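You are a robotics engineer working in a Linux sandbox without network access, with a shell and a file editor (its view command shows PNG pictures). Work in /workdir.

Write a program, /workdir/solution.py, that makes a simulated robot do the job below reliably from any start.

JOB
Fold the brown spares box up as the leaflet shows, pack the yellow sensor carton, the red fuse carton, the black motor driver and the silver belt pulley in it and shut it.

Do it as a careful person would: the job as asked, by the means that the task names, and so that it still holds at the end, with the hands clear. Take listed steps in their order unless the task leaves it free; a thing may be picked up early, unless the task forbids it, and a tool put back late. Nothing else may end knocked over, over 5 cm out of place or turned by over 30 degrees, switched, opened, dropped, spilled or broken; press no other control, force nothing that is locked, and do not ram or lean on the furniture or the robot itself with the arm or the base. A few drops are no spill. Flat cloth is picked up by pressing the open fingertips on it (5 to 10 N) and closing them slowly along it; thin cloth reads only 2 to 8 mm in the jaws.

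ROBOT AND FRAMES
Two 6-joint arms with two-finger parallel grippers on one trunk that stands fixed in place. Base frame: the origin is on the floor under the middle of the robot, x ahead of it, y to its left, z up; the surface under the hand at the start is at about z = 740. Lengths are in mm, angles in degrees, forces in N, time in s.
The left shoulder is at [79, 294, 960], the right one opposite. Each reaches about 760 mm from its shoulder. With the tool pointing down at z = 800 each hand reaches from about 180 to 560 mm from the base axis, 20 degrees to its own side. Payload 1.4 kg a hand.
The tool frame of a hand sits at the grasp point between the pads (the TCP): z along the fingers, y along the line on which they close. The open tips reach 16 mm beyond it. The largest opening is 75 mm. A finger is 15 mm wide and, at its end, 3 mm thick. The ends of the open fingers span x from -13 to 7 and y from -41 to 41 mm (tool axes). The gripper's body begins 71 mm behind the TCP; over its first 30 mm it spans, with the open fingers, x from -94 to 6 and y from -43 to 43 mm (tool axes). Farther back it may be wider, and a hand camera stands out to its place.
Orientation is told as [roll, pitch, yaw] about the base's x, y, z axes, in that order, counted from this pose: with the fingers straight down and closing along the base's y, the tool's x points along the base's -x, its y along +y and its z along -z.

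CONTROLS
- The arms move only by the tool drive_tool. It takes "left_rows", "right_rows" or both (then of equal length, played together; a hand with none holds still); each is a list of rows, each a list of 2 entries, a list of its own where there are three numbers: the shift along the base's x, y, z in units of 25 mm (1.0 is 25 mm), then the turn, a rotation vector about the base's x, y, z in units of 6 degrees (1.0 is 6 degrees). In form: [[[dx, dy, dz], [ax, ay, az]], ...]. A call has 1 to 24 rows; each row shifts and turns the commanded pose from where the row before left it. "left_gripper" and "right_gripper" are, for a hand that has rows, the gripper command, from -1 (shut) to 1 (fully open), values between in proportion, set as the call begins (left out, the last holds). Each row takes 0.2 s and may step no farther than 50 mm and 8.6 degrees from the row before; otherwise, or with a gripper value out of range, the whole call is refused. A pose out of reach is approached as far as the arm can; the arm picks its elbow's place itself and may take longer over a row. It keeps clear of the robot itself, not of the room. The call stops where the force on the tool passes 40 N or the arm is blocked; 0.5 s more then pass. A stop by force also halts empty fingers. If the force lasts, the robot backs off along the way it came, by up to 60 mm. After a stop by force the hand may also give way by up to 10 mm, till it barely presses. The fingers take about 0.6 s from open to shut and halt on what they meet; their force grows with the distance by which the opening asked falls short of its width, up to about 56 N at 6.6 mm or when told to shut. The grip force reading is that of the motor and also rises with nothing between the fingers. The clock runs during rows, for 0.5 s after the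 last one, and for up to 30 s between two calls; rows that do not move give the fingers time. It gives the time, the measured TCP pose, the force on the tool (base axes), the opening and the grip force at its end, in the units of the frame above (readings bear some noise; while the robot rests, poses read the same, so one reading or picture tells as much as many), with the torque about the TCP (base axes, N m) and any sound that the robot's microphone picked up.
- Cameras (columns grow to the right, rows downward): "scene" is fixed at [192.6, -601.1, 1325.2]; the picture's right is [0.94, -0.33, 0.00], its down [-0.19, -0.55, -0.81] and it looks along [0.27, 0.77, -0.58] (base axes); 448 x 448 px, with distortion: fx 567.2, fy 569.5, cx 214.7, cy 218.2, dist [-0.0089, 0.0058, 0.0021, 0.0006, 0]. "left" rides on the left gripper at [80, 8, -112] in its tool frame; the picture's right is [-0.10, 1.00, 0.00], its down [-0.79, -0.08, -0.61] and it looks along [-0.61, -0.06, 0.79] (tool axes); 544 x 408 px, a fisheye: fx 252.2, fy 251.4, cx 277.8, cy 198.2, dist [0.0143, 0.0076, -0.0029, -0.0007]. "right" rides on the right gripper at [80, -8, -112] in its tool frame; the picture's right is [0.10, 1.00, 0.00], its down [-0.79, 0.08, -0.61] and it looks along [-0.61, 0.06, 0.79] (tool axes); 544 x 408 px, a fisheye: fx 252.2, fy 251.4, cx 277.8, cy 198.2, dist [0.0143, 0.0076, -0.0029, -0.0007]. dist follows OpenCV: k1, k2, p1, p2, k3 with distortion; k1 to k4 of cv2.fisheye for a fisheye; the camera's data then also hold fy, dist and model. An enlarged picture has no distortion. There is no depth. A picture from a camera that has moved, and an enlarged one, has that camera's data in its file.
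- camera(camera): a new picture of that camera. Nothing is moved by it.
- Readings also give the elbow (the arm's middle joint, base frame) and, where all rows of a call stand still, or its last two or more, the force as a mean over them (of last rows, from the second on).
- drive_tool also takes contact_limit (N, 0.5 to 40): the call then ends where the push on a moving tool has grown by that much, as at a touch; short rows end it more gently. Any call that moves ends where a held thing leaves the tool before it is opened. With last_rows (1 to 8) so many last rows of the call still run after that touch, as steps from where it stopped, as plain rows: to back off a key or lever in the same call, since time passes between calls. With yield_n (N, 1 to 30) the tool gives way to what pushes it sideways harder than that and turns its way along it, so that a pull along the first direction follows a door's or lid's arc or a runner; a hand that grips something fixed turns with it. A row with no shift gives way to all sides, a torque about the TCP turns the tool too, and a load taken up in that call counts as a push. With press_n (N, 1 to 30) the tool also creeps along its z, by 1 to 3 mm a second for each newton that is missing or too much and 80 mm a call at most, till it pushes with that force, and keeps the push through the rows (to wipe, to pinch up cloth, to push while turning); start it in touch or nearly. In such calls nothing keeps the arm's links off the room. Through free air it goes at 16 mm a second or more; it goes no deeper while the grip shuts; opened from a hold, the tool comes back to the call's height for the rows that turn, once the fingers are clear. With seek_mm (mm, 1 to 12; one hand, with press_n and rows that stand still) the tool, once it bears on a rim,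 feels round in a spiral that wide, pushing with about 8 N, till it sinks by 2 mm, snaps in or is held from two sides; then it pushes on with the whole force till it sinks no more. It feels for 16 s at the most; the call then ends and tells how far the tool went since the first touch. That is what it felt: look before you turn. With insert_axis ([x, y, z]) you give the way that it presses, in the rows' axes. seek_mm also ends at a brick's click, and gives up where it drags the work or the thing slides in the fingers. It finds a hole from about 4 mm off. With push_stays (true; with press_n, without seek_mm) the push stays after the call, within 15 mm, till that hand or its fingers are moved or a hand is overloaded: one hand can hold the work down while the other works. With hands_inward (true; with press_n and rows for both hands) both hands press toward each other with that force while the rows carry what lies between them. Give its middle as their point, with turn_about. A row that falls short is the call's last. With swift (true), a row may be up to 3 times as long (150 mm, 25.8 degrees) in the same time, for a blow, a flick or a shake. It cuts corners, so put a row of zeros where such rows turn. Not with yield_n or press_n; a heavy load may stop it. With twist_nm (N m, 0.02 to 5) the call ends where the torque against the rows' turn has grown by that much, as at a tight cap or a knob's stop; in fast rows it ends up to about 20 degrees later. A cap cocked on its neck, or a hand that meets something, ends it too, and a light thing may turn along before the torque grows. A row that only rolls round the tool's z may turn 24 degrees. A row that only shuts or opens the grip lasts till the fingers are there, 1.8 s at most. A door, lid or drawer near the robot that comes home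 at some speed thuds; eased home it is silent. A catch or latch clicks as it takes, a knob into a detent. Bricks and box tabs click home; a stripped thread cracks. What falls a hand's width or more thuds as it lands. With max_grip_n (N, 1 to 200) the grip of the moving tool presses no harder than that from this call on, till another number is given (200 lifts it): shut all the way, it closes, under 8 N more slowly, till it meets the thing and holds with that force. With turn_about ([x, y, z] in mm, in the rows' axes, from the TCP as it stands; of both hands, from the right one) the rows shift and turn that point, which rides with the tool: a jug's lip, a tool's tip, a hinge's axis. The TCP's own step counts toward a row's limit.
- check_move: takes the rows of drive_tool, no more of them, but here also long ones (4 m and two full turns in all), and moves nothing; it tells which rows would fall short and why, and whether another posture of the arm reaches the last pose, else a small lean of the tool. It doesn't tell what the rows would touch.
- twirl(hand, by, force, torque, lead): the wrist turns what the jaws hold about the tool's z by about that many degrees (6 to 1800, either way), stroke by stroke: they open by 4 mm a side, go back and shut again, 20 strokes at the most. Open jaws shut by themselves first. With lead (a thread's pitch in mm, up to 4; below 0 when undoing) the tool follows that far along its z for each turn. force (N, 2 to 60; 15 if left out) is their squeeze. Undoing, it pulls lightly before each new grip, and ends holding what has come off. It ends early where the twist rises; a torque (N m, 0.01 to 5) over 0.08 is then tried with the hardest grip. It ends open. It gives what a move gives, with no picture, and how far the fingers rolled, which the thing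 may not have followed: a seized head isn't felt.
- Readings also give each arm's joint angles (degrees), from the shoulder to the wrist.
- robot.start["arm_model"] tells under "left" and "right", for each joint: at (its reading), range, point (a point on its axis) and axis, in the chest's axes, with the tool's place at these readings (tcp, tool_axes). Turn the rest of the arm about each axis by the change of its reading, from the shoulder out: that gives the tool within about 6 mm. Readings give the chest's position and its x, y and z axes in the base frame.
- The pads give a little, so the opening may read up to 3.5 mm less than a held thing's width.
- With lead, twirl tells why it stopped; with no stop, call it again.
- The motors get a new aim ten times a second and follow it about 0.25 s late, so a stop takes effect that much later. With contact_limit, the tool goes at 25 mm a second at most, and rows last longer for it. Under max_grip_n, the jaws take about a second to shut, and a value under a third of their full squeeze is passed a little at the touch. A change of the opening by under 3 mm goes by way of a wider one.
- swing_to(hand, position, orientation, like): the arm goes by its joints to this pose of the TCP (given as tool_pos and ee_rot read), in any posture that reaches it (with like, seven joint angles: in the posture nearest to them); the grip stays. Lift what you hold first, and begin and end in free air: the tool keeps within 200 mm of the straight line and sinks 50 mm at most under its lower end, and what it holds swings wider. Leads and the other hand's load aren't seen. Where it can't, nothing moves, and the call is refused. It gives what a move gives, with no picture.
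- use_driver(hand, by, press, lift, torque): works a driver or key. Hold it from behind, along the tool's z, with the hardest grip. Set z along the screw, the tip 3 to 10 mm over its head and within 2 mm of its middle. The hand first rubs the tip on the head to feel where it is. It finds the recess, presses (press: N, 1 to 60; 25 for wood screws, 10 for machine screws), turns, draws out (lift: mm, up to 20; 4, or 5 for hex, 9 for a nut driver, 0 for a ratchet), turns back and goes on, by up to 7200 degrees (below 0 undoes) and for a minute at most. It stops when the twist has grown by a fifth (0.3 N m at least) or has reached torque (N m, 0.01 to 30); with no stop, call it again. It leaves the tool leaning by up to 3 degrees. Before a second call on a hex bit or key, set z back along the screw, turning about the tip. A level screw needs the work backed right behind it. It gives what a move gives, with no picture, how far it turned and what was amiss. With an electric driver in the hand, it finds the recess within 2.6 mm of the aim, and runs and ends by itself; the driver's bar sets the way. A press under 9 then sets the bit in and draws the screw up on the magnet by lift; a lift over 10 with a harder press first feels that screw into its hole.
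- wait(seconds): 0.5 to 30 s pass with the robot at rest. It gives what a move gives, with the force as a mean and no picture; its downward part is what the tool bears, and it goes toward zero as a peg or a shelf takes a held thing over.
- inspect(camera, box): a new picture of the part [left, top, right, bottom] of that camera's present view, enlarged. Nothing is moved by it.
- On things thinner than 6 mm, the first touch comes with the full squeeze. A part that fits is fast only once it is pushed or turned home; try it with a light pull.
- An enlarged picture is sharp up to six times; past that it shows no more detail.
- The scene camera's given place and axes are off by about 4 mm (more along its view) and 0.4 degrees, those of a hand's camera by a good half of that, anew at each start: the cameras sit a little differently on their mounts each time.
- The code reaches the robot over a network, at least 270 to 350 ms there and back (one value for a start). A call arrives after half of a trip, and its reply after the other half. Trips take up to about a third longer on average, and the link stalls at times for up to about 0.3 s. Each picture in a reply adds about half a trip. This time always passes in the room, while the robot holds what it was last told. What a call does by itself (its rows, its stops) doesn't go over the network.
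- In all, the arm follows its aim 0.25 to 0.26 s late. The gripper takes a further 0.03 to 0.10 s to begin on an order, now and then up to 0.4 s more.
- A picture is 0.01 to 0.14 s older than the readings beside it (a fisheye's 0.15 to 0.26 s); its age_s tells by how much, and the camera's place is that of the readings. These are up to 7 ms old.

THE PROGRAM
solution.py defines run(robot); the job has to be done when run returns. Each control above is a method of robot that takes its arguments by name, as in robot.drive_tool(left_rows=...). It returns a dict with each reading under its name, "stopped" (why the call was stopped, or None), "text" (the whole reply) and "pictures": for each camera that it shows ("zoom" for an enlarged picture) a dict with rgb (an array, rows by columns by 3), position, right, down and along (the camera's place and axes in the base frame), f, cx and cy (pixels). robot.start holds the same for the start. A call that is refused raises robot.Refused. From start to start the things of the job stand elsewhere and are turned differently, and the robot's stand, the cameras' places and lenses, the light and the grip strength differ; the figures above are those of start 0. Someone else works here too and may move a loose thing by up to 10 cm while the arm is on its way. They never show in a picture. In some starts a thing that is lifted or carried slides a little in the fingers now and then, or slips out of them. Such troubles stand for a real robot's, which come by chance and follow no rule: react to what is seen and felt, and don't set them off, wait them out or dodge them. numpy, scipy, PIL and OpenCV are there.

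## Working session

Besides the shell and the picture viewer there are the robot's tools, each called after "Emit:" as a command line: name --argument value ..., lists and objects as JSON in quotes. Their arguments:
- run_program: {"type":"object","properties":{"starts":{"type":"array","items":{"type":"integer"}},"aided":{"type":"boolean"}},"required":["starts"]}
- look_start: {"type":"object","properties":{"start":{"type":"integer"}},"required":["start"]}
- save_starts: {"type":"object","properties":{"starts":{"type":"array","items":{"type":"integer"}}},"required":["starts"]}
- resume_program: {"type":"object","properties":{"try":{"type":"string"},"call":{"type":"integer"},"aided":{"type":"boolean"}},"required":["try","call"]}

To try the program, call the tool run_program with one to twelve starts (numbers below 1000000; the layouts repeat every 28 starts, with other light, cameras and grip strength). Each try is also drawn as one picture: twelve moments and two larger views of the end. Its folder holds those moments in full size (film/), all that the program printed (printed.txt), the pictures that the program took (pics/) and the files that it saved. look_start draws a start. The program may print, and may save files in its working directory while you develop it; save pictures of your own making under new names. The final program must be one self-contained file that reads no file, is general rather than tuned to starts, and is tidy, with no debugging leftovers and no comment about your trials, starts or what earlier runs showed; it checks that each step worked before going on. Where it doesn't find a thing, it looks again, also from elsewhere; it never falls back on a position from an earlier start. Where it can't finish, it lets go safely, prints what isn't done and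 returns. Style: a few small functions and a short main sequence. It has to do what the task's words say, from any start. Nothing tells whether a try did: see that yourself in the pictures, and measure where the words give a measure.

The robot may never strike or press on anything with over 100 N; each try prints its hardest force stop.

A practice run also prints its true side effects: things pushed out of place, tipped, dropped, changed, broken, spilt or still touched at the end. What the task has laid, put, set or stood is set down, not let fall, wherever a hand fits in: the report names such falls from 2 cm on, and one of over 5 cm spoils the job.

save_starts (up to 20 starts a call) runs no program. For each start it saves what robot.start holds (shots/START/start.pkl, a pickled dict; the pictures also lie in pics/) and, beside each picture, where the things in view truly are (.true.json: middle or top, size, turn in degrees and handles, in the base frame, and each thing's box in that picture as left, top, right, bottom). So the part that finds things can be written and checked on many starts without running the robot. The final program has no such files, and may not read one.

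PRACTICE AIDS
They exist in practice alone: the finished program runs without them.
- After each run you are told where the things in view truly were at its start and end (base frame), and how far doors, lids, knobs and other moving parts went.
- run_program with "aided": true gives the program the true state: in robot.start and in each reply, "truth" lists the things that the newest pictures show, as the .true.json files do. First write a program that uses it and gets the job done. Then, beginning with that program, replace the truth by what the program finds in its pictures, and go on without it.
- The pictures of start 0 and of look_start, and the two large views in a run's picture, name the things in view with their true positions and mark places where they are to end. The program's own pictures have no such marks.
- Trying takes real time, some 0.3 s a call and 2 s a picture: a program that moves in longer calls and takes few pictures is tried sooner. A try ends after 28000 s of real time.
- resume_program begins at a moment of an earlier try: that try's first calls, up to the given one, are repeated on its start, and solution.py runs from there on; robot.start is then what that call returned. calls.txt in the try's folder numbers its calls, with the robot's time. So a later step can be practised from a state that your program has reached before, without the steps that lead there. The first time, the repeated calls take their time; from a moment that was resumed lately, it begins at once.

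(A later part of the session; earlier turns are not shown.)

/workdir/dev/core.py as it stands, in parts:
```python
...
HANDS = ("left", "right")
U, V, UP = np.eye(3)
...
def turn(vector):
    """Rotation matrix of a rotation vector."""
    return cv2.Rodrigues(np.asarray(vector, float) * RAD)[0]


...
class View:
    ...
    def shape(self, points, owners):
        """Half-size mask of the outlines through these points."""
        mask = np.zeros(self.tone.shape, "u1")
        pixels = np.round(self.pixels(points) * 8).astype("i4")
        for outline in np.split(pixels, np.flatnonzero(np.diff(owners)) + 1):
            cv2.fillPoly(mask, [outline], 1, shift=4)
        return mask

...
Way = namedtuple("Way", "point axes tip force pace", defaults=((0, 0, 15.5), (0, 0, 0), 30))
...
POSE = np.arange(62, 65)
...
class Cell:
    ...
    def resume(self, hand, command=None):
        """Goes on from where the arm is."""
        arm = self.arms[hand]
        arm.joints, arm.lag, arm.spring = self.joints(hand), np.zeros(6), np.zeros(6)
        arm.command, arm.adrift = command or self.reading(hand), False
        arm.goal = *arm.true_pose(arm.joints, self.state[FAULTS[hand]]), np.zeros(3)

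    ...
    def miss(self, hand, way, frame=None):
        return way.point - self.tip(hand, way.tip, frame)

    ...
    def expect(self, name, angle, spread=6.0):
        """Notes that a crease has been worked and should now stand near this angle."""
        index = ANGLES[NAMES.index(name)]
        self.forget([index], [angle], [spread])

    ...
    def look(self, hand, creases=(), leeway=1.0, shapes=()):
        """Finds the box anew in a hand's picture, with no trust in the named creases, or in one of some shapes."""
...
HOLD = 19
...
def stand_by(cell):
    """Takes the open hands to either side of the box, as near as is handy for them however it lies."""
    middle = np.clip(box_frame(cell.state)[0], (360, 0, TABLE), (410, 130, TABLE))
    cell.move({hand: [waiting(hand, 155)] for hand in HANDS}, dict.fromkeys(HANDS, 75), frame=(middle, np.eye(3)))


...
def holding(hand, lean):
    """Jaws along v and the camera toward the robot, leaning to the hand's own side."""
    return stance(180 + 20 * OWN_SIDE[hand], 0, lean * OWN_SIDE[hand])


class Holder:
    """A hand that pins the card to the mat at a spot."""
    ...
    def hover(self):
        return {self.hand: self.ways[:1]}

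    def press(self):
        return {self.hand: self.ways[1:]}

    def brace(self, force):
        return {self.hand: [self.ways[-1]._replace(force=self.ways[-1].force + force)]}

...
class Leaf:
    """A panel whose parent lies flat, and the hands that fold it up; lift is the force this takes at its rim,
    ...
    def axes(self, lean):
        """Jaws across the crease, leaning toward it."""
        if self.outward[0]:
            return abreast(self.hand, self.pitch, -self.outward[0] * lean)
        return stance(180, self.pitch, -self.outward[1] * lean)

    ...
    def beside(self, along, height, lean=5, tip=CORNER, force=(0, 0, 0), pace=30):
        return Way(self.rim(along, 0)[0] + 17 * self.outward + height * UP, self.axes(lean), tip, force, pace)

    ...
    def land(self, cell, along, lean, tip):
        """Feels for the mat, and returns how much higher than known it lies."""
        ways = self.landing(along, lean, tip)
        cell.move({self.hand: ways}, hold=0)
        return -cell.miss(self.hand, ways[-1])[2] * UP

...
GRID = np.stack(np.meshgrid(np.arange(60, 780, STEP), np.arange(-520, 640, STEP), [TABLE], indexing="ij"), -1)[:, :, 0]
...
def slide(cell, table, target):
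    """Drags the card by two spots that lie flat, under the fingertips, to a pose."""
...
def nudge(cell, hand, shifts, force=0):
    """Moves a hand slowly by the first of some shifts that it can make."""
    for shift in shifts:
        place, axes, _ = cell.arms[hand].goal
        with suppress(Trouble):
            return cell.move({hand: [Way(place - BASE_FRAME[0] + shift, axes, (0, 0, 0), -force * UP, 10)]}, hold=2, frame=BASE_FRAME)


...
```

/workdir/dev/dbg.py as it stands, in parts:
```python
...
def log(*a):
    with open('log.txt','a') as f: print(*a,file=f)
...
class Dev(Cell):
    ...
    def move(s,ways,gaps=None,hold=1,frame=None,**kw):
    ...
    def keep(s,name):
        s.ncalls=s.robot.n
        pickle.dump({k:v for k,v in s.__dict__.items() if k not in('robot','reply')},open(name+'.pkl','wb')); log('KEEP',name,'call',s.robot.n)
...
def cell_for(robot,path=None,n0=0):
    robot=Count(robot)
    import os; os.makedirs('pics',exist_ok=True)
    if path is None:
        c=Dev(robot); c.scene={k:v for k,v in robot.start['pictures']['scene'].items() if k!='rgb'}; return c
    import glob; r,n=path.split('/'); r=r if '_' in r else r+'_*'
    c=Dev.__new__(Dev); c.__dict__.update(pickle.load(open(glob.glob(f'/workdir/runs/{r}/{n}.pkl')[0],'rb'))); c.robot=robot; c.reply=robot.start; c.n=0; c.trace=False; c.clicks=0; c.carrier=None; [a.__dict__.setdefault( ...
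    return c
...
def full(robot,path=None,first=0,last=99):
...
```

```bash
cd /workdir && cat src/a_geometry.py src/b_camera.py && cat dev/dbg.py && cat dev/full_solution.py
```

```text
"""Folds the spares box as its leaflet shows, packs the four parts in it and shuts it.

Lengths are in mm, angles in degrees, forces in N.  The box frame has its origin on the mat under
the middle of the box's floor, u toward the far side wall, v toward the front wall and z up.
"""
import re
from collections import namedtuple
from contextlib import suppress
from copy import copy

import cv2
import numpy as np

RAD = np.pi / 180
TABLE = 740.0
CARD = 3.0
WALL = 54   # height of the folded box
HANDS = ("left", "right")
U, V, UP = np.eye(3)
DOWNWARD = np.diag([-1.0, 1.0, -1.0])


class Trouble(Exception):
    """A step did not go as planned."""


def turn(vector):
    """Rotation matrix of a rotation vector."""
    return cv2.Rodrigues(np.asarray(vector, float) * RAD)[0]


def turn_of(matrix):
    """Rotation vector of a rotation matrix."""
    return cv2.Rodrigues(matrix)[0].ravel() / RAD


def unit(vector):
    return vector / (np.linalg.norm(vector, axis=-1, keepdims=True) + 1e-12)


def skew(vector):
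    return np.cross(np.eye(3), vector)


def stance(azimuth, pitch=0.0, roll=0.0):
    """Tool axes with the camera toward azimuth, leaning that way by pitch and to its right by roll."""
    return turn(UP * azimuth) @ turn(U * roll) @ turn(V * pitch) @ np.diag([1.0, -1.0, -1.0])


# ---------------------------------------------------------------------------- the blank

Panel = namedtuple("Panel", "parent hinge outward outline")


def blank_panels():
    """The panels of the flat blank, parents first; outlines run anticlockwise."""
    def symmetric(half):
        return half + [(-u, v) for u, v in half[::-1]]

    inner = [(80.8, 134.3), (77.2, 182), (64, 182), (61.5, 185), (30.5, 185), (28, 182)]
    panels = {
        "floor": Panel(None, 0, U, symmetric([(84, -76.6), (84, 76.7)])),
        "front wall": Panel("floor", 76.7, V, symmetric([(85, 76.7), (85, 127.5)])),
        "wall top": Panel("front wall", 127.5, V, symmetric([(81, 127.5), (81, 134.3)])),
        "inner wall": Panel("wall top", 134.3, V, symmetric(inner)),
        "back wall": Panel("floor", 76.6, -V, symmetric([(83.4, -127.4), (83.4, -76.6)])),
        "lid": Panel("back wall", 127.4, -V, symmetric([(79.5, -270), (79.5, -127.4)])),
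        "flap": Panel("lid", 270, -V, symmetric([(62.2, -311.2), (74, -270)])),
    }
    for end, sign in (("far", 1), ("near", -1)):
        def mirrored(*points):
            return [(sign * u, v) for u, v in points][::sign]

        side = end + " side"
        panels[side] = Panel("floor", 84, sign * U, mirrored((84, -73), (134.5, -73), (134.5, 73), (84, 73)))
        panels[end + " front ear"] = Panel(
            side, 73.2, V, mirrored((87, 73.2), (132.3, 73.2), (132.3, 112), (121.7, 132), (87, 132)))
        panels[end + " back ear"] = Panel(
            side, 73.2, -V, mirrored((87.3, -130.7), (122, -130.7), (132.3, -111), (132.3, -73.2), (87.3, -73.2)))
        panels[end + " wing"] = Panel("lid", 79, sign * U, mirrored(
            (79, -263), (121.9, -245), (121.7, -179.5), (113, -162.3), (104.6, -149.6), (95.6, -139.8),
            (87.9, -134.6), (79, -133)))
    return panels


PANELS = blank_panels()
NAMES = list(PANELS)


def lineage(name):
    return [] if name is None else [name] + lineage(PANELS[name].parent)


CARRIED_BY = np.array([[crease in lineage(name) for crease in NAMES] for name in NAMES])
HINGES = np.array([p.outward * p.hinge + UP * CARD / 2 for p in PANELS.values()])
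HINGE_AXES = np.array([np.cross(p.outward, UP) for p in PANELS.values()])


def folded(angles):
    """Turn and shift that take each panel from the flat blank to its place at these crease angles."""
    turns, shifts = [np.eye(3)], [np.zeros(3)]
    for k, name in enumerate(NAMES[1:], 1):
        parent = NAMES.index(PANELS[name].parent)
        turns.append(turns[parent] @ turn(HINGE_AXES[k] * angles[k]))
        shifts.append(shifts[parent] + (turns[parent] - turns[k]) @ HINGES[k])
    return np.array(turns), np.array(shifts)


def outline_points(step, corners):
    """Points along the panels' rims in the card's mid-plane, their outward normals and their panels."""
    points, normals, owners = [], [], []
    for k, panel in enumerate(PANELS.values()):
        ring = np.c_[panel.outline, np.full(len(panel.outline), CARD / 2)]
        for a, b in zip(ring, np.roll(ring, -1, 0)):
            length, along = np.linalg.norm(b - a), unit(b - a)
            if corners:
                places = np.arange(0, length, step)
            else:
                places = np.linspace(2.5, length - 2.5, int(length / step)) if length > 8 else []
            points += [a + along * s for s in places]
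            normals += [np.cross(along, UP)] * len(places)
            owners += [k] * len(places)
    return np.array(points), np.array(normals), np.array(owners)


RIM = outline_points(4, corners=False)
CONTOUR = outline_points(16, corners=True)


# ---------------------------------------------------------------------------- pictures

MAT_HUE = np.array([-0.28, -0.15])
CARD_HUE = np.array([0.185, -0.27])
MOUNTS = {"left": (np.array([79.51, 7.66, -111.65]), turn([-28.43, -31.36, 91.76])),
          "right": (np.array([79.13, -7.76, -111.92]), turn([-30.57, -27.71, 81.09]))}


def sample(image, pixels, mode=cv2.INTER_LINEAR):
    pixels = pixels.astype("f4")
    return cv2.remap(image, pixels[..., 0], pixels[..., 1], mode)


def peak(values, places, half_width):
    """Place and height of each row's highest peak, between samples."""
    rows, best = np.arange(len(values)), values.argmax(1)
    near = np.clip(best[:, None] + np.arange(-half_width, half_width + 1), 0, values.shape[1] - 1)
    weights = np.maximum(values[rows[:, None], near], 0) ** 2 + 1e-12
    return (places[near] * weights).sum(1) / weights.sum(1), values[rows, best]


def robust_step(slopes, gaps, scale, stiffness, pull, looseness=1.0):
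    """Step that closes the gaps, outliers aside, against a spring; also the stiffness after it."""
    step = np.zeros(slopes.shape[1])
    for _ in range(5):
        weights = 1 / (scale ** 2 + (gaps - slopes @ step) ** 2) / looseness
        total = stiffness + slopes.T @ (slopes * weights[:, None])
        step = np.linalg.solve(total, slopes.T @ (weights * gaps) + stiffness @ pull)
    return step, total


class View:
    """A hand camera's picture, with its colour cast taken out by the mat's green."""

    def __init__(self, picture, cast=None):
        self.lens = picture
        self.rgb = cv2.GaussianBlur(picture["rgb"].astype("f4"), (0, 0), 0.7) + 3
        hue = np.log(self.rgb[..., [0, 2]] / self.rgb[..., [1]])
        lit = self.rgb.max(-1) > 22
        if cast is None:
            green = lit & (np.linalg.norm(hue - MAT_HUE, axis=-1) < 0.17)
            cast = np.median(hue[green], axis=0) - MAT_HUE if green.sum() > 2000 else np.zeros(2)
        self.cast, self.hue = cast, (hue - cast).astype("f4")
        self.red = np.where(lit, self.hue[..., 0], 0).astype("f4")
        self.mat = lit & (np.linalg.norm(self.hue - MAT_HUE, axis=-1) < 0.15)
        self.card = lit & (np.linalg.norm(self.hue - CARD_HUE - [0.06, -0.08], axis=-1) < 0.22)
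        self.tone = (self.card.astype("f4") - self.mat)[::2, ::2].copy()
        self.place = self.axes = None

    def pixels(self, points):
        """Where points show in the fisheye picture."""
        local = (points - self.place) @ self.axes
        off_axis = np.hypot(local[..., 0], local[..., 1]) + 1e-9
        angle = np.minimum(np.arctan2(off_axis, local[..., 2]), 1.7)
        bent = angle * np.polyval([*self.lens["dist"][::-1], 1], angle ** 2) / off_axis
        return local[..., :2] * bent[..., None] * [self.lens["f"], self.lens["fy"]] + [self.lens["cx"], self.lens["cy"]]

    def across(self, points, normals, tangents):
        """Pixels of rim points, the rim's normals there and how far a shift of a point moves it along them."""
        pixels = self.pixels(points)
        slopes = np.stack([self.pixels(points + 0.1 * axis) - pixels for axis in np.eye(3)], -1) / 0.1
        outward = unit(np.einsum("nij,nj->ni", slopes, tangents)) @ [[0, 1], [-1, 0]]
        outward *= np.sign(np.einsum("ni,nij,nj->n", outward, slopes, normals))[:, None]
        return pixels, outward, np.einsum("ni,nij->nj", outward, slopes)

    def shape(self, points, owners):
        """Half-size mask of the outlines through these points."""
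        mask = np.zeros(self.tone.shape, "u1")
        pixels = np.round(self.pixels(points) * 8).astype("i4")
        for outline in np.split(pixels, np.flatnonzero(np.diff(owners)) + 1):
            cv2.fillPoly(mask, [outline], 1, shift=4)
        return mask

    def contrast(self, pixels, outward):
        """How clear an edge of card runs near each pixel, from 0 to 1."""
        line = pixels[:, None] + outward[:, None] * np.arange(-5, 6)[:, None]
        shade, card = np.log(sample(self.rgb, line) + 1), sample(self.card.astype("f4"), line)
        steps = np.linalg.norm(shade[:, 2:] - shade[:, :-2], axis=-1) * card[:, :-2] * (1 - np.abs(np.arange(-4, 5)) / 12)
        return np.clip(steps.max(1) / 0.15 - 0.3, 0, 1)

    def card_edges(self, pixels, outward, reach):
        """How far out from each pixel the card gives way to the mat, and whether it does."""
        steps = np.arange(-reach - 3, reach + 3.01, 0.5)
        red = sample(self.red, pixels[:, None] + outward[:, None] * steps[:, None])
        drop = (red[:, 5:-7] - red[:, 7:-5]) * ((red[:, :-12] > 0.07) & (red[:, :-12] < 0.6) & (red[:, 12:] < -0.14))
        gaps, height = peak(drop, steps[6:-6], 2)
        return gaps, height > 0.04


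def camera_mount(hand, view):
    """The camera's true place and axes on the tool, from the outline of the open fingers."""
    depth = 13.5 - 6 * np.arange(10)
    outer = np.c_[np.full(10, 6.6), [40.27, 41.38, 42.43, 43.48, 44.58, 46.69, 49.17, 51.72, 54.18, 56.7], depth]
    inner = np.r_[[[4.1, 37.7, 15.5], [0.1, 37.67, 15.5], [-3.9, 37.7, 15.5]],
                  np.c_[-7.4 - 4.5 * np.arange(7), [37.83, 37.65, 37.48, 37.61, 37.75, 37.96, 38.1], depth[:7]]]
    finger = (np.r_[outer, inner, [[6.0, 38.8, 15.5]]], np.array([V] * 10 + [-V] * 10 + [U]),
              np.r_[np.gradient(outer, axis=0), np.gradient(inner, axis=0), [V]])
    points, normals, tangents = (np.r_[part, part * [1, -1, 1]] for part in finger)
    place, axes = MOUNTS[hand]
    change = np.zeros(6)
    for reach in (12, 8, 5, 3, 2, 2):
        view.place, view.axes = place + change[:3], turn(change[3:]) @ axes
        pixels, outward, slopes = view.across(points, normals, tangents)
        steps = np.arange(-reach - 1, reach + 1.01, 0.25)
        rgb = sample(view.rgb, pixels[:, None] + outward[:, None] * steps[:, None], cv2.INTER_CUBIC)
        grey = (np.ptp(rgb[:, :-8], axis=-1) < 25) & (rgb[:, :-8].max(-1) < 110)
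        brighter = rgb[:, 6:-2].max(-1) > rgb[:, 2:-6].max(-1)
        gaps, _ = peak(np.linalg.norm(rgb[:, 6:-2] - rgb[:, 2:-6], axis=-1) * brighter * (grey + 0.2), steps[4:-4], 4)
        slopes = -np.c_[slopes, np.cross(points - view.place, slopes) * RAD]
        change += robust_step(slopes, gaps, max(0.5, reach / 6), np.diag([0.25] * 3 + [16.0] * 3), -change)[0]
    return change
import pickle, time, re, numpy as np, cv2
from core import *
import core
np.set_printoptions(precision=1,suppress=True,linewidth=200)
def log(*a):
    with open('log.txt','a') as f: print(*a,file=f)
def I(v): return '('+','.join('%d'%round(x) for x in v)+')'
def overlay(view,state,path=None,scale=1.5):
    im=cv2.resize(view.lens['rgb'][...,::-1],None,fx=scale,fy=scale)
    for y in view.pixels(placed(state,RIM[0],RIM[2])[0]): cv2.circle(im,tuple(int(c) for c in (y+.5)*scale),0,(255,255,0),-1)
    if path: cv2.imwrite(path,im)
    return im
def short(n): return ''.join(w[0] for w in n.replace('right','near').replace('left','far').replace('lid wing','g').replace('wing','g').replace('lid flap','flap').split()).upper()
class Dev(Cell):
    trace=False; n=0
    def truth(s,r):
        t=r.get('truth') or []; last=s.__dict__.setdefault('last',{}); out=[]
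        for x in t:
            if 'now' in x and 'spares' in x['name']:
                k=short(x['name'][17:])
                if abs(x['now']-last.get(k,0))>1.9: last[k]=x['now']; out.append('%s=%.0f'%(k,x['now']))
            elif x['name']=='brown spares box':
                p=np.array([*x['centre'],(x['yaw']%360)-180,x['tilt']])
                if np.abs(p-last.get('pose',0)).max()>1.9: last['pose']=p; out.append(I(p))
        return ' '.join(out)
    def move(s,ways,gaps=None,hold=1,frame=None,**kw):
        if s.trace and len(ways)==1:
            (h,ws),=ways.items()
            if len(ws)>s.trace:
                for i in range(0,len(ws),s.trace): s.move({h:ws[i:i+s.trace]},gaps,0,frame)
                return
        try: Cell.move(s,ways,gaps,hold,frame,**kw)
        except Trouble as e:
            log('TROUBLE',e,[l[:200] for l in s.reply['text'].split('\n') if 'short' in l]); raise
        o,F=frame or box_frame(s.state); o2,F2=box_frame(s.state)
        snd=[]
        log('t%.0f'%s.reply['t'],*['%s%se%s%s'%(h[0],I(w[-1].point),I(s.tip(h,w[-1].tip,frame)-w[-1].point),(' g%.2g'%s.gap(h) if .5<s.gap(h)<74 else '')+(' b%.1f'%s.borne(h) if s.arms[h].spring.any() else '')) for h,w in ways.items() if len(w)],s.truth(s.reply),*snd)
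    def drive(s,paths,*a):
        ends={h:(within_rows(s.arms[h].command,p)[:24] or [s.arms[h].command])[-1] for h,p in paths.items()}
        try: r=Cell.drive(s,paths,*a)
        finally:
            st=s.reply['stopped'] or ''
            for h,e in ends.items():
                if s.arms[h].spring.any() or st:
                    p,R=s.reading(h); q=s.arms[h].inverse(*e,s.joints(h))
                    with open('stretch.txt','a') as f: print('t%.0f'%s.reply['t'],h[0],'%.0f %.1f'%(np.linalg.norm(e[0]-p),np.linalg.norm(turn_of(e[1]@R.T))),None if q is None else I(q-s.joints(h)),I(s.joints(h)),I(s.reply[h+'_force']),len(paths[h]),st[:60],file=f)
        if s.reply['stopped']: log('[blocked]' if 'blocked' in s.reply['stopped'] else '[left tool]')
        for l in s.reply['text'].split('\n'):
            if re.search('sound|heard|click|thud',l): log('SOUND',l[:150],[k for k in s.reply if 'sound' in k])
        return r
    def update(s,hand,view,guess,leeway):
        b=s.state.copy(); Cell.update(s,hand,view,guess,leeway); s.n+=1
        overlay(view,s.state,'pics/fit%03d.jpg'%s.n)
        log(' L%d'%s.n,hand[0],view.agreeing,I(s.state[POSE]),*['%s=%.0f'%(short(n),a) for n,a,o in zip(NAMES,s.state[ANGLES],s.__dict__.setdefault('seen',np.zeros(len(NAMES)))) if abs(a-o)>1.9]); s.seen=s.state[ANGLES].copy()
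        return view
    def zoom(s,pt=(0,0,20),half=170):
        o,F=box_frame(s.state); pic=s.scene; d=o+F@pt-pic['position']; z=d@pic['along']
        x=d@pic['right']/z*pic['f']+pic['cx']; y=d@pic['down']/z*pic['f']+pic['cy']; k=half/z*pic['f']
        r=s.robot.inspect(camera='scene',box=[int(max(0,x-k)),int(max(0,y-k)),int(min(448,x+k)),int(min(448,y+k))]); log('  zoom',s.truth(r))
    def borne(self, hand):
        arm = self.arms[hand]
        return (arm.joints + arm.spring - self.joints(hand)) * SERVO @ arm.spring / (arm.spring * SERVO @ arm.spring)
    def snap(s,h): log('  snap',s.truth(s.robot.camera(camera=h)))
    def keep(s,name):
        s.ncalls=s.robot.n
        pickle.dump({k:v for k,v in s.__dict__.items() if k not in('robot','reply')},open(name+'.pkl','wb')); log('KEEP',name,'call',s.robot.n)
class Count:
    def __init__(s,r): s.r=r; s.n=0; s.start=r.start; s.Refused=r.Refused
    def __getattr__(s,k):
        def f(**kw):
            out=getattr(s.r,k)(**kw); s.n+=1; return out
        return f
def cell_for(robot,path=None,n0=0):
    robot=Count(robot)
    import os; os.makedirs('pics',exist_ok=True)
    if path is None:
        c=Dev(robot); c.scene={k:v for k,v in robot.start['pictures']['scene'].items() if k!='rgb'}; return c
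    import glob; r,n=path.split('/'); r=r if '_' in r else r+'_*'
    c=Dev.__new__(Dev); c.__dict__.update(pickle.load(open(glob.glob(f'/workdir/runs/{r}/{n}.pkl')[0],'rb'))); c.robot=robot; c.reply=robot.start; c.n=0; c.trace=False; c.clicks=0; c.carrier=None; [a.__dict__.setdefault('adrift',False) for a in c.arms.values()]; [a.limits.__setitem__((2,0),LEAST_ELBOW) for a in c.arms.values()]; robot.n=getattr(c,'ncalls',n0)
    return c
def true_tip(c,h,tip):
    """tip place from the hand's picture, the box taken as known"""
    keep=c.state.copy(),c.doubt.copy()
    view=View(c.robot.camera(camera=h)['pictures'][h],c.arms[h].cast)
    c.doubt=np.eye(len(c.state))*1e-4; c.forget(FAULTS[h][REMAINDER],0,[15,15,15,5,5,5])
    best=None
    for dz in (0,10,20):
        for dx in (-10,0,10):
            g=c.state.copy(); g[FAULTS[h][REMAINDER]]=[dx,0,dz,0,0,0]; f=c.fit(h,view,g,0)
            if best is None or f.agreeing>best.agreeing: best=f
    c.aim_camera(h,view,best.state); c.n+=1; overlay(view,best.state,'pics/fit%03d.jpg'%c.n)
    p,R=c.arms[h].true_pose(c.joints(h),best.state[FAULTS[h]]); o,F=box_frame(c.state)
    out='cam%d %s rem%s'%(best.agreeing,I((p+R@tip-o)@F),best.state[FAULTS[h][REMAINDER]].round(1))
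    c.state,c.doubt=keep
    return out
def play(c,h):
    """true less read joint angles from the hand's picture, beyond the model, and the gravity loads"""
    keep=c.state.copy(),c.doubt.copy(); arm=c.arms[h]
    view=View(c.robot.camera(camera=h)['pictures'][h],arm.cast)
    c.doubt=np.eye(len(c.state))*1e-4; c.forget(FAULTS[h][REMAINDER],0,[1.5,1.5,1.5,.1,.1,.1]); k=FAULTS[h][:6]; c.forget(k,c.state[k],[.3,.4,.4,6,6,3])
    best=None
    for a in (0,3,-3,6):
        for b in (0,3,-3):
            g=c.state.copy(); g[k[3]]+=a; g[k[4]]+=b; f=c.fit(h,view,g,0)
            if best is None or f.agreeing>best.agreeing: best=f
    q=c.joints(h); place,axes,rates,piv=arm.forward(q); m=place-axes@[44,0,100]
    loads=np.array([np.cross(m-piv[j],-0.0118*UP)@rates[3:,j] for j in (3,4,5)])
    out=best.agreeing,(best.state-keep[0])[k],loads,q-arm.joints
    c.state,c.doubt=keep
    return out
core.print=lambda *a: log('PRINT',*a)
def items(r):
    return ' '.join('%s%s'%(x['name'][:3],I([*x['centre'],x['yaw'],x.get('tilt',0)])) for x in r.get('truth') or [] if x['name'] in PARTS)
_watch=Table.watch
def watch(s,views):
    b={k:v.copy() for k,v in s.parts.items()}; _watch(s,views)
    log('  W',*['%s%s'%(k[:3],I(v)) for k,v in s.parts.items() if k not in b or np.abs(v-b[k])[:2].max()>2])
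Table.watch=watch
_truth=Dev.truth
def truth2(s,r):
    out=_truth(s,r); last=s.last
    for x in r.get('truth') or []:
        if x['name'] in PARTS:
            p=np.array([*x['centre'],x['yaw'],x.get('tilt',0)])
            if np.abs(p-last.get(x['name'],0)).max()>1.9: last[x['name']]=p; out+=' '+x['name'][:3]+I(p)
    return out
Dev.truth=truth2
def full(robot,path=None,first=0,last=99):
    c=cell_for(robot,path)
    try:
        if not hasattr(c,'table'): c.table=attempt(c,survey); c.keep('s')
        for k,(name,stage,*step) in enumerate(job(c.table)):
            if first<=k<=last:
                log('STEP',k,name)
                attempt(c,*step,room=stage and (c.table,stage)); c.zoom(); c.keep('k%d'%k)
        stand_by(c)
    except (Trouble,robot.Refused) as e: log('GAVE UP',e)
    return c
import sys; sys.path.insert(0,'/workdir/dev')
from dbg import *
def run(robot): full(robot)
```

```bash
cd /workdir && cat lq sm; cat runs/089_start10/log.txt | cut -c1-200; cat tmp/t13.py tmp/t14.py; cat dev/coll.py
```

```text
#!/bin/bash
/workdir/lg "$@" | sed -E 's/t[0-9]+\|/|/g; s/ b0\.[89]//g; s/t[0-9]+ //g; s/e\(-?[0-5],-?[0-5],-?[0-5]\)//g'
#!/bin/bash
# summary of the runs with this number
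for d in /workdir/runs/${1}_*; do echo -n "$(basename $d): "; awk '/^t[0-9]/{t=$1} /^STEP/{printf "[%s %s] ",$2,t} /TROUBLE|PRINT|GAVE/{printf "%s; ",substr($0,1,130)} /SOUND/{printf "%s; ", (/click/?"click":substr($0,7,60))} END{print t}' $d/log.txt; done
t368 l(0,155,115)e(-1,0,1) r(0,-155,115)e(0,2,-1) (415,-7,742,6,0) WT=9 FW=36 yel(582,172,750,14,0) red(617,71,750,158,0) bla(631,-19,749,-92,0) sil(624,-140,750,-59,0)
 L1 l 123 (408,5,6) FW=90 FFE=90
t373 l(405,40,3)e(-7,0,-5) b0.7 r(439,-283,3)e(-3,-1,-3) b0.8 
t375 l(386,95,3)e(-14,9,-4) b0.7 r(386,-230,3)e(-9,6,-1) b0.7 (388,48,741,1,0)
t378 l(386,95,75)e(0,0,-3) r(386,-230,75)e(-1,2,0) 
t380 l(0,155,115)e(-1,1,-3) r(0,-155,115)e(1,1,3) 
 L2 l 102 (382,78,2)
 L3 r 142 (384,45,2)
t386 r(-139,-205,75)e(0,0,0) l(52,-168,75)e(-5,-1,3) 
 L4 l 141 (377,43,1)
t389 l(52,-168,3)e(-3,-1,0) b0.9 
 L5 r 178 (382,43,1)
KEEP nw call 153
TRY -12 5 3
t393 r(-139,-205,0)e(-8,-3,0) b1.0 
TROUBLE stopped in row 4 (right hand): the force on the tool passed its limit at 50 N (the readings are from after the stop); the commanded pose is now the measured one []
import sys; sys.path.insert(0,'dev')
from coll import *
def show(name,hand,length,along,pose,pitch=33):
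  out=[]
  for lean in (4,-15):
    c=Dry(pose); l=Leaf(name,hand,None,length,pitch=pitch); a=c.arms[hand]; o,F=box_frame(c.state)
    rim=l.rim(along,0)[0]+17*l.outward; R=F@l.axes(lean); tip=l.nail if lean>0 else l.pad; p=o+F@rim-R@tip; q=a.inverse(p,R); J=a.forward(q)[2]
    Jt=J[:3]-skew(R@tip)@J[3:]*RAD
    C=Jt@np.diag(1/SERVO+FLEX)@Jt.T/RAD/1000
    Fz=np.abs(np.linalg.inv(J.T)[:3]*(FRICTION*SERVO)*1000*RAD).sum(1)
    out.append('elb %3.0f Kzz %.2f fric %s'%(q[2],np.linalg.inv(C)[2,2],Fz.round()))
  print(name,pose,pitch,' | '.join(out))
for pose in (382,43,0),(400,50,0),(400,85,0),(410,130,0),(415,170,0),(400,85,15),(400,85,30): show('near wing','right',42.8,-205,pose)
for pitch in (15,0): show('near wing','right',42.8,-205,(400,85,0),pitch)
for pose in (385,50,0),(400,50,0),(400,85,0): show('near side','right',50.5,0,pose)
show('far side','left',50.5,0,(400,85,0)); show('flap','right',41.2,0,(388,47,0),15); show('flap','right',41.2,0,(410,130,0),15);show('front wall','left',105.3,0,(400,85,0),15)
import sys; sys.path.insert(0,'dev')
from coll import *
U_=[]
_f=Cell.feasible
def feas(s,h,ch):
    k=_f(s,h,ch); U_.append(k); return k
Dry.feasible=feas
def leafrun(c,l,pry_at,along):
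    c.move({l.hand:[l.beside(pry_at,75)],**l.holder.hover()}); c.move(l.holder.press()); l.pry(c,pry_at,l.push); c.expect(l.name,12); l.lead(c,along,True)
P=[(392,60,0),(402,100,0),(414,60,0),(414,145,0)]
for pitch,spot,lean in((33,(52,-168),29),(20,(52,-168),29),(15,(52,-168),29),(15,(62,-150),29),(12,(62,-150),33)):
    U_.clear(); dry('nw %d %s'%(pitch,spot[1]),lambda c: leafrun(c,Leaf('near wing','right',Holder('left',*spot,holding('left',lean),HOLD),42.8,pitch=pitch),-205,-225),P); print(U_)
U_.clear(); dry('fw',lambda c: leafrun(c,Leaf('far wing','right',Holder('left',-40,-182,holding('left',29),HOLD),42.8),-205,-225),P); print(U_)
U_.clear(); dry('flap',lambda c: leafrun(c,Leaf("flap", "right", Holder("left", -10, -175, holding("left", 25), HOLD), 41.2, 4.6, 9.4, 15),0,0),P); print(U_)
U_.clear(); dry('fs',lambda c: leafrun(c,Leaf("far side", "left", Holder("right", -44, -26, holding("right", 29), HOLD), 50.5),0,20),[(391,50,0),(403,50,0),(403,10,0),(403,95,0)]); print(U_)
import pickle,numpy as np
from core import *
_st=pickle.load(open('/workdir/shots/9/start.pkl','rb')); ARMS={h:Arm(h,_st) for h in HANDS}
def links(h,p,R):
    a=ARMS[h]; q=a.inverse(p,R)
    if q is None: return None
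    p,R,Jm,pt=a.forward(q); ax=Jm[3:].T
    def fr(o,x,y): x=unit(x-y*(x@y)); return o,np.stack([x,y,np.cross(x,y)],1)
    c=p+R@[-44,0,-166.6]; z=R[:,2]; out=unit(np.cross(ax[3],-z)); 
    return [(p,R*[1,1 if h=='left' else -1,1]),fr(c,np.cross(ax[3],unit(pt[3]-c-ax[3]*((pt[3]-c)@ax[3]))),ax[3]),fr(pt[3],pt[3]-pt[2],ax[3]),fr(pt[2],pt[2]-pt[1],ax[3])]
def centres(F,L,S): return np.array([F[l][0]+F[l][1]@s[:3] for l,s in zip(L,S)])
try: L_,S_=pickle.load(open('/workdir/dev/spheres.pkl','rb'))
except Exception: pass
def clearance(a,b):
    A,B=centres(links('left',*a),L_,S_),centres(links('right',*b),L_,S_)
    d=np.linalg.norm(A[:,None]-B,axis=-1)-S_[:,3][:,None]-S_[:,3]; k=np.unravel_index(d.argmin(),d.shape)
    return d.min(),k
G=np.array([(6,43,-71,0),(6,-43,-71,0),(-94,43,-71,0),(-94,-43,-71,0),(6,43,-101,0),(6,-43,-101,0),(-94,43,-101,0),(-94,-43,-101,0),(-44,0,-130,30),(-44,0,-160,30),(85,8,-120,18),(0,0,10,7),(-20,0,-30,15)],float)
def plate(a):
    A=a[0]+G[:,:3]@a[1].T
    return (np.hypot(np.maximum(A[:,0]-155,0),np.maximum(A[:,2]-880,0))+np.minimum(A[:,0]-155,0)*(A[:,2]<880)-G[:,3]).min()
class Dry(Cell):
    """runs the actions without a robot and notes the least clearances"""
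    def __init__(s,pose):
        class R: start=_st
        Cell.__init__(s,R); s.state[POSE]=pose; s.notes=[]; s.gaps=dict.fromkeys(HANDS,75)
        for h,y in (('left',200),('right',-140)):
            a=s.arms[h]; a.command=np.array([330,y,880.]),abreast(h,10); a.joints=a.inverse(*a.command); a.goal=*a.command,np.zeros(3)
    def look(s,h,creases=(),leeway=0,shapes=()):
        for n in creases: s.expect(n,(-38 if len(creases)>1 else 25 if s.angle(n)<0 and ('near' in n) else 72) if n.endswith(" ear") else 45 if "wall" in n else 90)
        class V: agreeing=100
        return V
    def gap(s,h): return s.gaps[h]
    def pause(s,*a): pass
    dwell=0
    def zoom(s,*a): pass
    def keep(s,*a): pass
    def snap(s,*a): pass
    def tip(s,h,tip=(0,0,15.5),frame=None):
        p,R,_=s.arms[h].goal; o,F=frame or box_frame(s.state); return (p+R@tip-o)@F
    def miss(s,h,w,frame=None): return np.zeros(3)
    clicks=0
    def move(s,ways,gaps=None,hold=1,frame=None,**kw):
        frame=frame or box_frame(s.state); P={}; sl=99
        for h in HANDS:
            a=s.arms[h]; p,R=a.command; P[h]=[(p,R)]
            P[h]+=within_rows(a.command,a.commands(ways.get(h,[]),*frame,s.state[FAULTS[h]])); a.command=P[h][-1]
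            if len(P[h])>1: sl=min([sl]+[a.slack(a.inverse(*x)) for x in P[h][1::3]])
        n=max(map(len,P.values())); c=[]
        for i in list(range(1,n,2))+[n-1]:
            x=[P[h][min(i,len(P[h])-1)] for h in HANDS]; k=clearance(*x); c.append((k[0],min(map(plate,x)),*k[1]))
        g=[s.arms[h].goal[:2] for h in HANDS]; c=np.array(c)
        k=clearance(*g); k=(k[0],*k[1]) if k[0]<c[:,0].min() else c[c[:,0].argmin(),[0,2,3]]; s.notes.append((k[0],c[:,1].min(),sl,n,k[1],k[2]))
POSES=[(350,70,0),(325,70,0),(395,50,0),(340,50,-10),(340,90,10),(330,130,30)]
def dry(name,f,poses=POSES[:1]+POSES[2:]):
    out=[]
    for p in poses:
        c=Dry(p)
        try: f(c); N=np.array(c.notes); out.append('%3.0f@%d(%d,%d) %3.0f@%d %2.0f'%(N[:,0].min(),N[:,0].argmin(),*N[N[:,0].argmin(),4:],N[:,1].min(),N[:,1].argmin(),N[:,2].min()))
        except Trouble as e: out.append('REACH@%d %s'%(len(c.notes),str(e).split()[1]))
    print('%-22s'%name,' | '.join(out))
```

```bash
cd /workdir && ./lq 088_start30 5 6 | cut -c1-220 | head -120
```

```text
/workdir/runs/088_start30
STEP 5 near wing up|l(0,155,115) r(0,-155,115)| L65 l 166 (390,51,2) FS=90 FFE=89 NFE=90| L66 r 232 (390,49,2) WT=80| W|r(-139,-205,75) l(52,-168,75)e(-6,3,4)| L67 l 155 (386,48,1)|l(52,-168,3)e(-6,1,1)| L68 r 268 (388,4
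```

```bash
cd /workdir && ./lq 088_start30 5 6 | tr '|' '\n' | cut -c1-160 | head -110
```

```text
/workdir/runs/088_start30
STEP 5 near wing up
l(0,155,115) r(0,-155,115)
 L65 l 166 (390,51,2) FS=90 FFE=89 NFE=90
 L66 r 232 (390,49,2) WT=80
 W
r(-139,-205,75) l(52,-168,75)e(-6,3,4)
 L67 l 155 (386,48,1)
l(52,-168,3)e(-6,1,1)
 L68 r 268 (388,47,2)

r(-139,-205,0)
r(-122,-205,0) b1.0 l(52,-168,3)
r(-113,-205,28)e(95,15,17) b-0.1 (395,43,742,3,0)
r(-139,-205,75) l(52,-168,3)
 L69 r 266 (383,46,4)

r(-139,-205,0)
r(-122,-205,0)e(92,12,29) b0.0 l(52,-168,3)e(-6,-1,2)
r(-139,-205,75)e(6,-1,2) l(52,-168,3)e(-7,-1,2)
 L70 r 247 (383,47,4)

r(-139,-205,0)e(-7,-3,0)
r(-122,-205,0)e(67,12,18) b0.1 l(52,-168,3)e(-7,-3,2)
r(-139,-205,75) l(52,-168,3)e(-6,-1,3)
 L71 r 245 (383,46,4)

r(-139,-205,0)e(-8,-2,0)
[blocked]
r(-122,-205,0) l(52,-168,3) (394,42,742,5,0)
r(-113,-205,28)e(95,16,15) b-0.0 (391,39,742,6,0)
r(-139,-205,75) l(52,-168,3)
 L72 r 280 (378,42,7) NG=2

r(-139,-205,0) b0.7
r(-122,-205,-1) l(52,-168,3) (393,40,742,6,0)
r(-113,-205,27)e(82,10,6) b0.0 NG=7
r(-139,-205,75) l(52,-168,3)
 L73 r 288 (380,43,8) NG=6

r(-139,-225,0)e(-6,0,1) g40 b1.1
r(-77,-225,29)e(40,-5,12) g40 b-0.1 l(52,-168,3) (391,38,742,11,0)
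r(-59,-225,59)e(8,-4,0) g40
r(-139,-225,75) g40 l(52,-168,3)
 L74 r 92 (381,40,10) NG=25

r(-139,-225,0)e(-6,-1,0) g40
r(-77,-225,29)e(-36,-6,-13) g41 b1.7 l(52,-168,3) (389,35,742,12,0) NG=29
r(-59,-225,59) g40 NG=11
r(-139,-225,75) g40 l(52,-168,3)
 L75 r 99 (379,33,12) NG=22
PRINT Trouble: the near wing does not come up
l(459,-100,10)e(2,-2,6)
r(281,-209,90) g40

l(459,-100,102)e(-3,2,-11) g14 (387,38,742,13,0)
r(281,-209,120) g54
l(300,280,130)e(-4,6,-1) g14
r(300,-280,130) g54

 L76 l 279 (374,41,13) NG=19
 L77 r 346 (379,42,13) NG=16
l(0,155,115) r(0,-155,115)
 L78 l 160 (378,42,13)
 L79 r 226 (379,41,13)
 W yel(536,302,0)
l(371,75,3) r(443,-242,3)
l(388,125,3) r(388,-200,3) (390,81,741,3,0)
l(388,125,75) r(388,-200,75)
l(0,155,115) r(0,-155,115)
 L80 l 124 (382,85,3)
 L81 r 232 (381,85,3)
 W yel(541,302,0)
r(-139,-205,75) l(52,-168,75)
 L82 l 153 (378,84,3)
l(52,-168,3)
 L83 r 239 (379,83,3)

r(-139,-225,0)e(-8,2,1) g40 b1.0
r(-77,-225,29)e(-12,1,-3) g41 b1.2 l(52,-168,3) NG=77
r(-82,-225,29) g40 l(52,-168,3) (388,80,742,4,0) NG=91
r(-74,-225,29)e(29,6,13) g40 b0.5 l(52,-168,3) NG=94
r(-59,-225,59)e(9,3,5) g40 NG=59
r(-139,-225,75) g40 l(52,-168,3)
 L84 r 98 (377,81,4) NG=60

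r(-77,-225,29) g40 l(52,-168,3) (386,78,742,5,0) NG=102
r(-70,-225,28) g40 b1.0 l(52,-168,3) NG=110
r(-66,-225,26) g40 b1.0 l(52,-168,3) NG=120
r(-62,-225,23)e(8,3,3) g40 b0.7 l(52,-168,3) NG=138
r(-55,-225,15)e(14,4,4) g40 b0.4 l(52,-168,3) NG=156
r(-51,-225,3)e(14,5,6) g40 b1.0 l(52,-168,3) NG=172
r(-52,-225,-5)e(14,6,13) g40 b1.7 l(52,-168,3)
r(-52,-225,-5)e(14,8,13) g40 b1.4 l(52,-168,3)
r(-66,-225,26) g40 NG=120
r(-139,-225,75) g40 l(52,-168,3) NG=103
 L85 r 133 (376,81,5) NG=111
l(52,-168,75)e(6,-4,1)
 zoom
KEEP k5 call 412
STEP 6 far wing up
l(0,155,115) r(0,-155,115)
 L86 l 136 (378,84,5) NG=107
 L87 r 227 (377,83,5)
 W yel(540,305,1)
r(139,-205,75) l(-40,-182,75)
 L88 l 287 (375,81,5)
l(-40,-182,3)
 L89 r 233 (374,81,6)
```

```bash
cd /workdir && python3 tmp/t13.py && cat > solution.py <<'EOF'
import sys; sys.path.insert(0,'/workdir/dev')
from dbg import *
def run(robot):
    c=cell_for(robot,'068/wall')
    for name in "far side", "near side", "far front ear", "near front ear", "front wall": c.expect(name,90,1)
    class T: room=np.full(GRID.shape[:2],50,'f4')
    for _ in range(2):
        stand_by(c); c.look('left',leeway=8); c.look('right')
        if np.abs(c.state[POSE]-[402,100,0]).max()>12: slide(c,T,np.array([402,110,0.]))
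    stand_by(c); c.look('left',leeway=8); c.look('right')
    holder = Holder("left", 62, -150, holding("left", 29), HOLD); s=Leaf("near wing", "right", holder, 42.8,pitch=16); along=-205
    c.move({'right': [s.beside(along, 75)], **holder.hover()}, dict.fromkeys(HANDS, 0)); c.look('left',leeway=3); c.move(holder.press()); c.look('right',leeway=5)
    c.keep('nw')
    def pry(lean,push,pre):
        log('TRY',lean,push,pre)
        raised, rim = s.land(c, along, lean, s.nail), s.rim(along, 0)[0]
        line = (holder.spot - rim) * [1, 1, 0]; inward = line / -(line @ s.outward)
        ways = [Way(rim + raised - pre*UP, s.axes(lean), s.nail, push * inward - down * UP, 10) for down in (3, 3, 3, 2)]
        c.move({'right': ways, **holder.brace(-0.8 * push * inward)}); ok=False
        if c.miss('right', ways[0]) @ s.outward < 10:
            ways = []
            for angle in range(0, 17, 4):
                rim, _, normal = s.rim(along, angle)
                force = turn(np.cross(s.outward, UP) * angle) @ inward * push + s.lift * min(angle / 13, 1) * normal
                ways.append(Way(rim + raised, s.axes(lean), s.nail, force))
            c.move({'right': ways}); ok=c.miss('right', ways[-1]) @ s.outward < 10
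        c.move({'right': [s.beside(along, 32)], **holder.brace(0)})
        log('RESULT',lean,push,pre,ok); return ok
    for lean in (4,-4,-12):
        for push in (5,6.5,8.2):
            try:
                if pry(lean,push,1): break
            except Trouble as e:
                c.resume('right'); nudge(c,'right',[30*UP]); c.move({'right': [s.beside(along, 50)], **holder.brace(0)})
        c.look('right',leeway=5)
EOF
```

```text
near wing (382, 43, 0) 33 elb 153 Kzz 2.11 fric [9. 5. 9.] | elb 166 Kzz 4.48 fric [ 9.  6. 13.]
near wing (400, 50, 0) 33 elb 149 Kzz 1.73 fric [9. 4. 8.] | elb 162 Kzz 3.43 fric [ 9.  6. 11.]
near wing (400, 85, 0) 33 elb 146 Kzz 1.60 fric [9. 5. 8.] | elb 159 Kzz 2.87 fric [ 8.  6. 10.]
near wing (410, 130, 0) 33 elb 139 Kzz 1.26 fric [8. 6. 7.] | elb 151 Kzz 2.02 fric [7. 7. 9.]
near wing (415, 170, 0) 33 elb 133 Kzz 1.03 fric [8. 6. 6.] | elb 143 Kzz 1.54 fric [7. 7. 7.]
near wing (400, 85, 15) 33 elb 127 Kzz 0.85 fric [9. 3. 6.] | elb 143 Kzz 1.41 fric [9. 4. 7.]
near wing (400, 85, 30) 33 elb 102 Kzz 0.51 fric [10.  3.  4.] | elb 119 Kzz 0.70 fric [9. 2. 5.]
near wing (400, 85, 0) 15 elb 135 Kzz 1.11 fric [8. 6. 6.] | elb 147 Kzz 1.73 fric [7. 7. 8.]
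near wing (400, 85, 0) 0 elb 123 Kzz 0.78 fric [7. 7. 5.] | elb 134 Kzz 1.02 fric [6. 8. 6.]
near side (385, 50, 0) 33 elb 125 Kzz 0.85 fric [6. 8. 6.] | elb 132 Kzz 1.10 fric [5. 8. 6.]
near side (400, 50, 0) 33 elb 122 Kzz 0.80 fric [7. 8. 5.] | elb 130 Kzz 1.05 fric [5. 8. 6.]
near side (400, 85, 0) 33 elb 114 Kzz 0.67 fric [6. 8. 5.] | elb 122 Kzz 0.85 fric [5. 8. 5.]Traceback (most recent call last):
  File "/workdir/tmp/t13.py", line 16, in <module>
    show('far side','left',50.5,0,(400,85,0)); show('flap','right',41.2,0,(388,47,0),15); show('flap','right',41.2,0,(410,130,0),15);show('front wall','left',105.3,0,(400,85,0),15)
    ~~~~^^^^^^^^^^^^^^^^^^^^^^^^^^^^^^^^^^^^^
  File "/workdir/tmp/t13.py", line 7, in show
    rim=l.rim(along,0)[0]+17*l.outward; R=F@l.axes(lean); tip=l.nail if lean>0 else l.pad; p=o+F@rim-R@tip; q=a.inverse(p,R); J=a.forward(q)[2]
                                                                                                                                ~~~~~~~~~^^^
  File "/workdir/dev/core.py", line 282, in forward
    for axis, pivot, angle in zip(self.axes, self.pivots, joints - self.zero):
                                                          ~~~~~~~^~~~~~~~~~~
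TypeError: unsupported operand type(s) for -: 'NoneType' and 'float'
```

Emit:
resume_program --try "068_start10" --call 141 --aided true

```text
start 10: the program crashed; ended at 395 s after 14 calls; force stops 1, the hardest at 50 N; side effects: spares box lid is still touched; picture: runs/090_start10/film.png
truly, at the start (base frame, mm): brown spares box middle [367.0, 24.0, 741.0], turned 157.0 degrees; yellow sensor carton middle [565.0, 170.0, 750.0], turned 21.0 degrees; brown spares box inside top [367.0, 22.0, 743.0], turned 157.0 degrees; red fuse carton middle [617.0, 71.0, 750.0], turned 158.0 degrees; black motor driver middle [631.0, -19.0, 749.0], turned -92.0 degrees; silver belt pulley middle [624.0, -140.0, 750.0], turned -59.0 degrees; yellow plug middle [303.0, -431.0, 746.0], turned -90.0 degrees; yellow plug middle [303.0, -471.0, 746.0], turned -90.0 degrees; yellow plug middle [303.0, -391.0, 746.0], turned -90.0 degrees; yellow plug middle [303.0, -511.0, 746.0], turned -90.0 degrees; brown spares box right front ear middle [307.0, 161.0, 741.0], turned to -0.0 degrees (shut 90.0, open 0.0); brown spares box right side middle [267.0, 67.0, 741.0], turned to -0.0 degrees (shut 90.0, open 0.0); yellow lead middle [460.0, -432.0, 743.0]; yellow lead middle [460.0, -472.0, 743.0]; brown spares box front wall middle [408.0, 118.0, 741.0], turned to -0.0 degrees (shut 90.0, open 0.0); brown spares box wall top middle [419.0, 144.0, 741.0], turned to -0.0 degrees (shut 90.0, open 0.0)
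truly, at the end (base frame, mm): brown spares box middle [388.0, 47.0, 742.0], turned -179.0 degrees; yellow sensor carton middle [582.0, 172.0, 750.0], turned 14.0 degrees; brown spares box inside top [388.0, 46.0, 743.0], turned -179.0 degrees; red fuse carton middle [617.0, 71.0, 750.0], turned 158.0 degrees; black motor driver middle [631.0, -19.0, 749.0], turned -92.0 degrees; silver belt pulley middle [624.0, -140.0, 750.0], turned -59.0 degrees; brown spares box right lid wing middle [292.0, -157.0, 742.0], turned to 0.2 degrees (shut 90.0, open 0.0); brown spares box lid middle [391.0, -152.0, 741.0], turned to 0.0 degrees (shut 90.0, open 0.0); brown spares box left lid wing middle [490.0, -153.0, 742.0], turned to 0.2 degrees (shut 90.0, open 0.0); brown spares box back wall middle [390.0, -55.0, 742.0], turned to -0.1 degrees (shut 90.0, open 0.0); brown spares box left back ear middle [445.0, -33.0, 766.0], turned to 74.4 degrees (shut 90.0, open 0.0); brown spares box right back ear middle [332.0, -30.0, 769.0], turned to 84.2 degrees (shut 90.0, open 0.0); brown spares box lid flap middle [393.0, -244.0, 742.0], turned to 0.2 degrees (shut 90.0, open 0.0); brown spares box left side middle [471.0, 49.0, 767.0], turned to 91.9 degrees (shut 90.0, open 0.0); brown spares box right side middle [302.0, 46.0, 767.0], turned to 86.0 degrees (shut 90.0, open 0.0); yellow plug middle [303.0, -391.0, 746.0], turned -90.0 degrees
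truly, parts that move: brown spares box right front ear turns from 90 (shut) to 0 (open) degrees: -0 at the start, -0 to 83.4 on the way, 82.6 at the end; brown spares box right side turns from 90 (shut) to 0 (open) degrees: -0 at the start, -0 to 86 on the way, 86 at the end; brown spares box front wall turns from 90 (shut) to 0 (open) degrees: -0 at the start, -0 to 39.9 on the way, 35.7 at the end; brown spares box wall top turns from 90 (shut) to 0 (open) degrees: -0 at the start, -0 to 9.8 on the way, 9 at the end; brown spares box back wall turns from 90 (shut) to 0 (open) degrees: 0.1 at the start, -0.1 to 0.1 on the way, -0.1 at the end; brown spares box right back ear turns from 90 (shut) to 0 (open) degrees: 84.9 at the start, 84.2 to 84.9 on the way, 84.2 at the end; brown spares box left back ear turns from 90 (shut) to 0 (open) degrees: 77.9 at the start, 74.4 to 77.9 on the way, 74.4 at the end; brown spares box inner wall turns from 90 (shut) to 0 (open) degrees: 1.3 at the start, 0.8 to 1.3 on the way, 0.8 at the end
Traceback (most recent call last):
  File "solution.py", line 28, in run
    if pry(lean,push,3): break
       ~~~^^^^^^^^^^^^^
  File "solution.py", line 16, in pry
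    c.move({'right': ways, **holder.brace(-0.8 * push * inward)}); ok=False
    ~~~~~~^^^^^^^^^^^^^^^^^^^^^^^^^^^^^^^^^^^^^^^^^^^^^^^^^^^^^^^
  File "/workdir/dev/dbg.py", line 32, in move
    try: Cell.move(s,ways,gaps,hold,frame,**kw)
         ~~~~~~~~~^^^^^^^^^^^^^^^^^^^^^^^^^^^^^
  File "/workdir/dev/core.py", line 507, in move
    paths, hold = self.drive(paths, gaps, hold, options), 0
                  ~~~~~~~~~~^^^^^^^^^^^^^^^^^^^^^^^^^^^^
  File "/workdir/dev/dbg.py", line 40, in drive
    try: r=Cell.drive(s,paths,*a)
           ~~~~~~~~~~^^^^^^^^^^^^
  File "/workdir/dev/core.py", line 536, in drive
    raise Trouble(stopped)
core.Trouble: stopped in row 4 (right hand): the force on the tool passed its limit at 50 N (the readings are from after the stop); the commanded pose is now the measured one
```

```bash
cd /workdir && cat > solution.py <<'EOF'
import sys; sys.path.insert(0,'/workdir/dev')
from dbg import *
def run(robot):
    c=cell_for(robot,'068/wall')
    for name in "far side", "near side", "far front ear", "near front ear", "front wall": c.expect(name,90,1)
    class T: room=np.full(GRID.shape[:2],50,'f4')
    for _ in range(2):
        stand_by(c); c.look('left',leeway=8); c.look('right')
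        if np.abs(c.state[POSE]-[402,100,0]).max()>12: slide(c,T,np.array([402,110,0.]))
    stand_by(c); c.look('left',leeway=8); c.look('right')
    holder = Holder("left", 62, -150, holding("left", 29), HOLD); s=Leaf("near wing", "right", holder, 42.8,pitch=16); along=-205
    c.move({'right': [s.beside(along, 75)], **holder.hover()}, dict.fromkeys(HANDS, 0)); c.look('left',leeway=3); c.move(holder.press()); c.look('right',leeway=5)
    c.keep('nw')
    def pry(lean,push,pre):
        log('TRY',lean,push,pre)
        raised, rim = s.land(c, along, lean, s.nail), s.rim(along, 0)[0]
        line = (holder.spot - rim) * [1, 1, 0]; inward = line / -(line @ s.outward)
        ways = [Way(rim + raised - pre*UP, s.axes(lean), s.nail, push * inward - down * UP, 10) for down in (3, 3, 3, 2)]
        c.move({'right': ways, **holder.brace(-0.8 * push * inward)}); ok=False
        if c.miss('right', ways[0]) @ s.outward < 10:
            ways = []
            for angle in range(0, 17, 4):
                rim, _, normal = s.rim(along, angle)
                force = turn(np.cross(s.outward, UP) * angle) @ inward * push + s.lift * min(angle / 13, 1) * normal
                ways.append(Way(rim + raised, s.axes(lean), s.nail, force))
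            c.move({'right': ways}); ok=c.miss('right', ways[-1]) @ s.outward < 10
        c.move({'right': [s.beside(along, 32)], **holder.brace(0)})
        log('RESULT',lean,push,pre,ok); return ok
    for lean in (4,-4,-12):
        for push in (5,6.5,8.2):
            try:
                if pry(lean,push,1): break
            except Trouble as e:
                c.resume('right'); nudge(c,'right',[30*UP]); c.move({'right': [s.beside(along, 50)], **holder.brace(0)})
        c.look('right',leeway=5)
EOF
```

```text
(no output)
```

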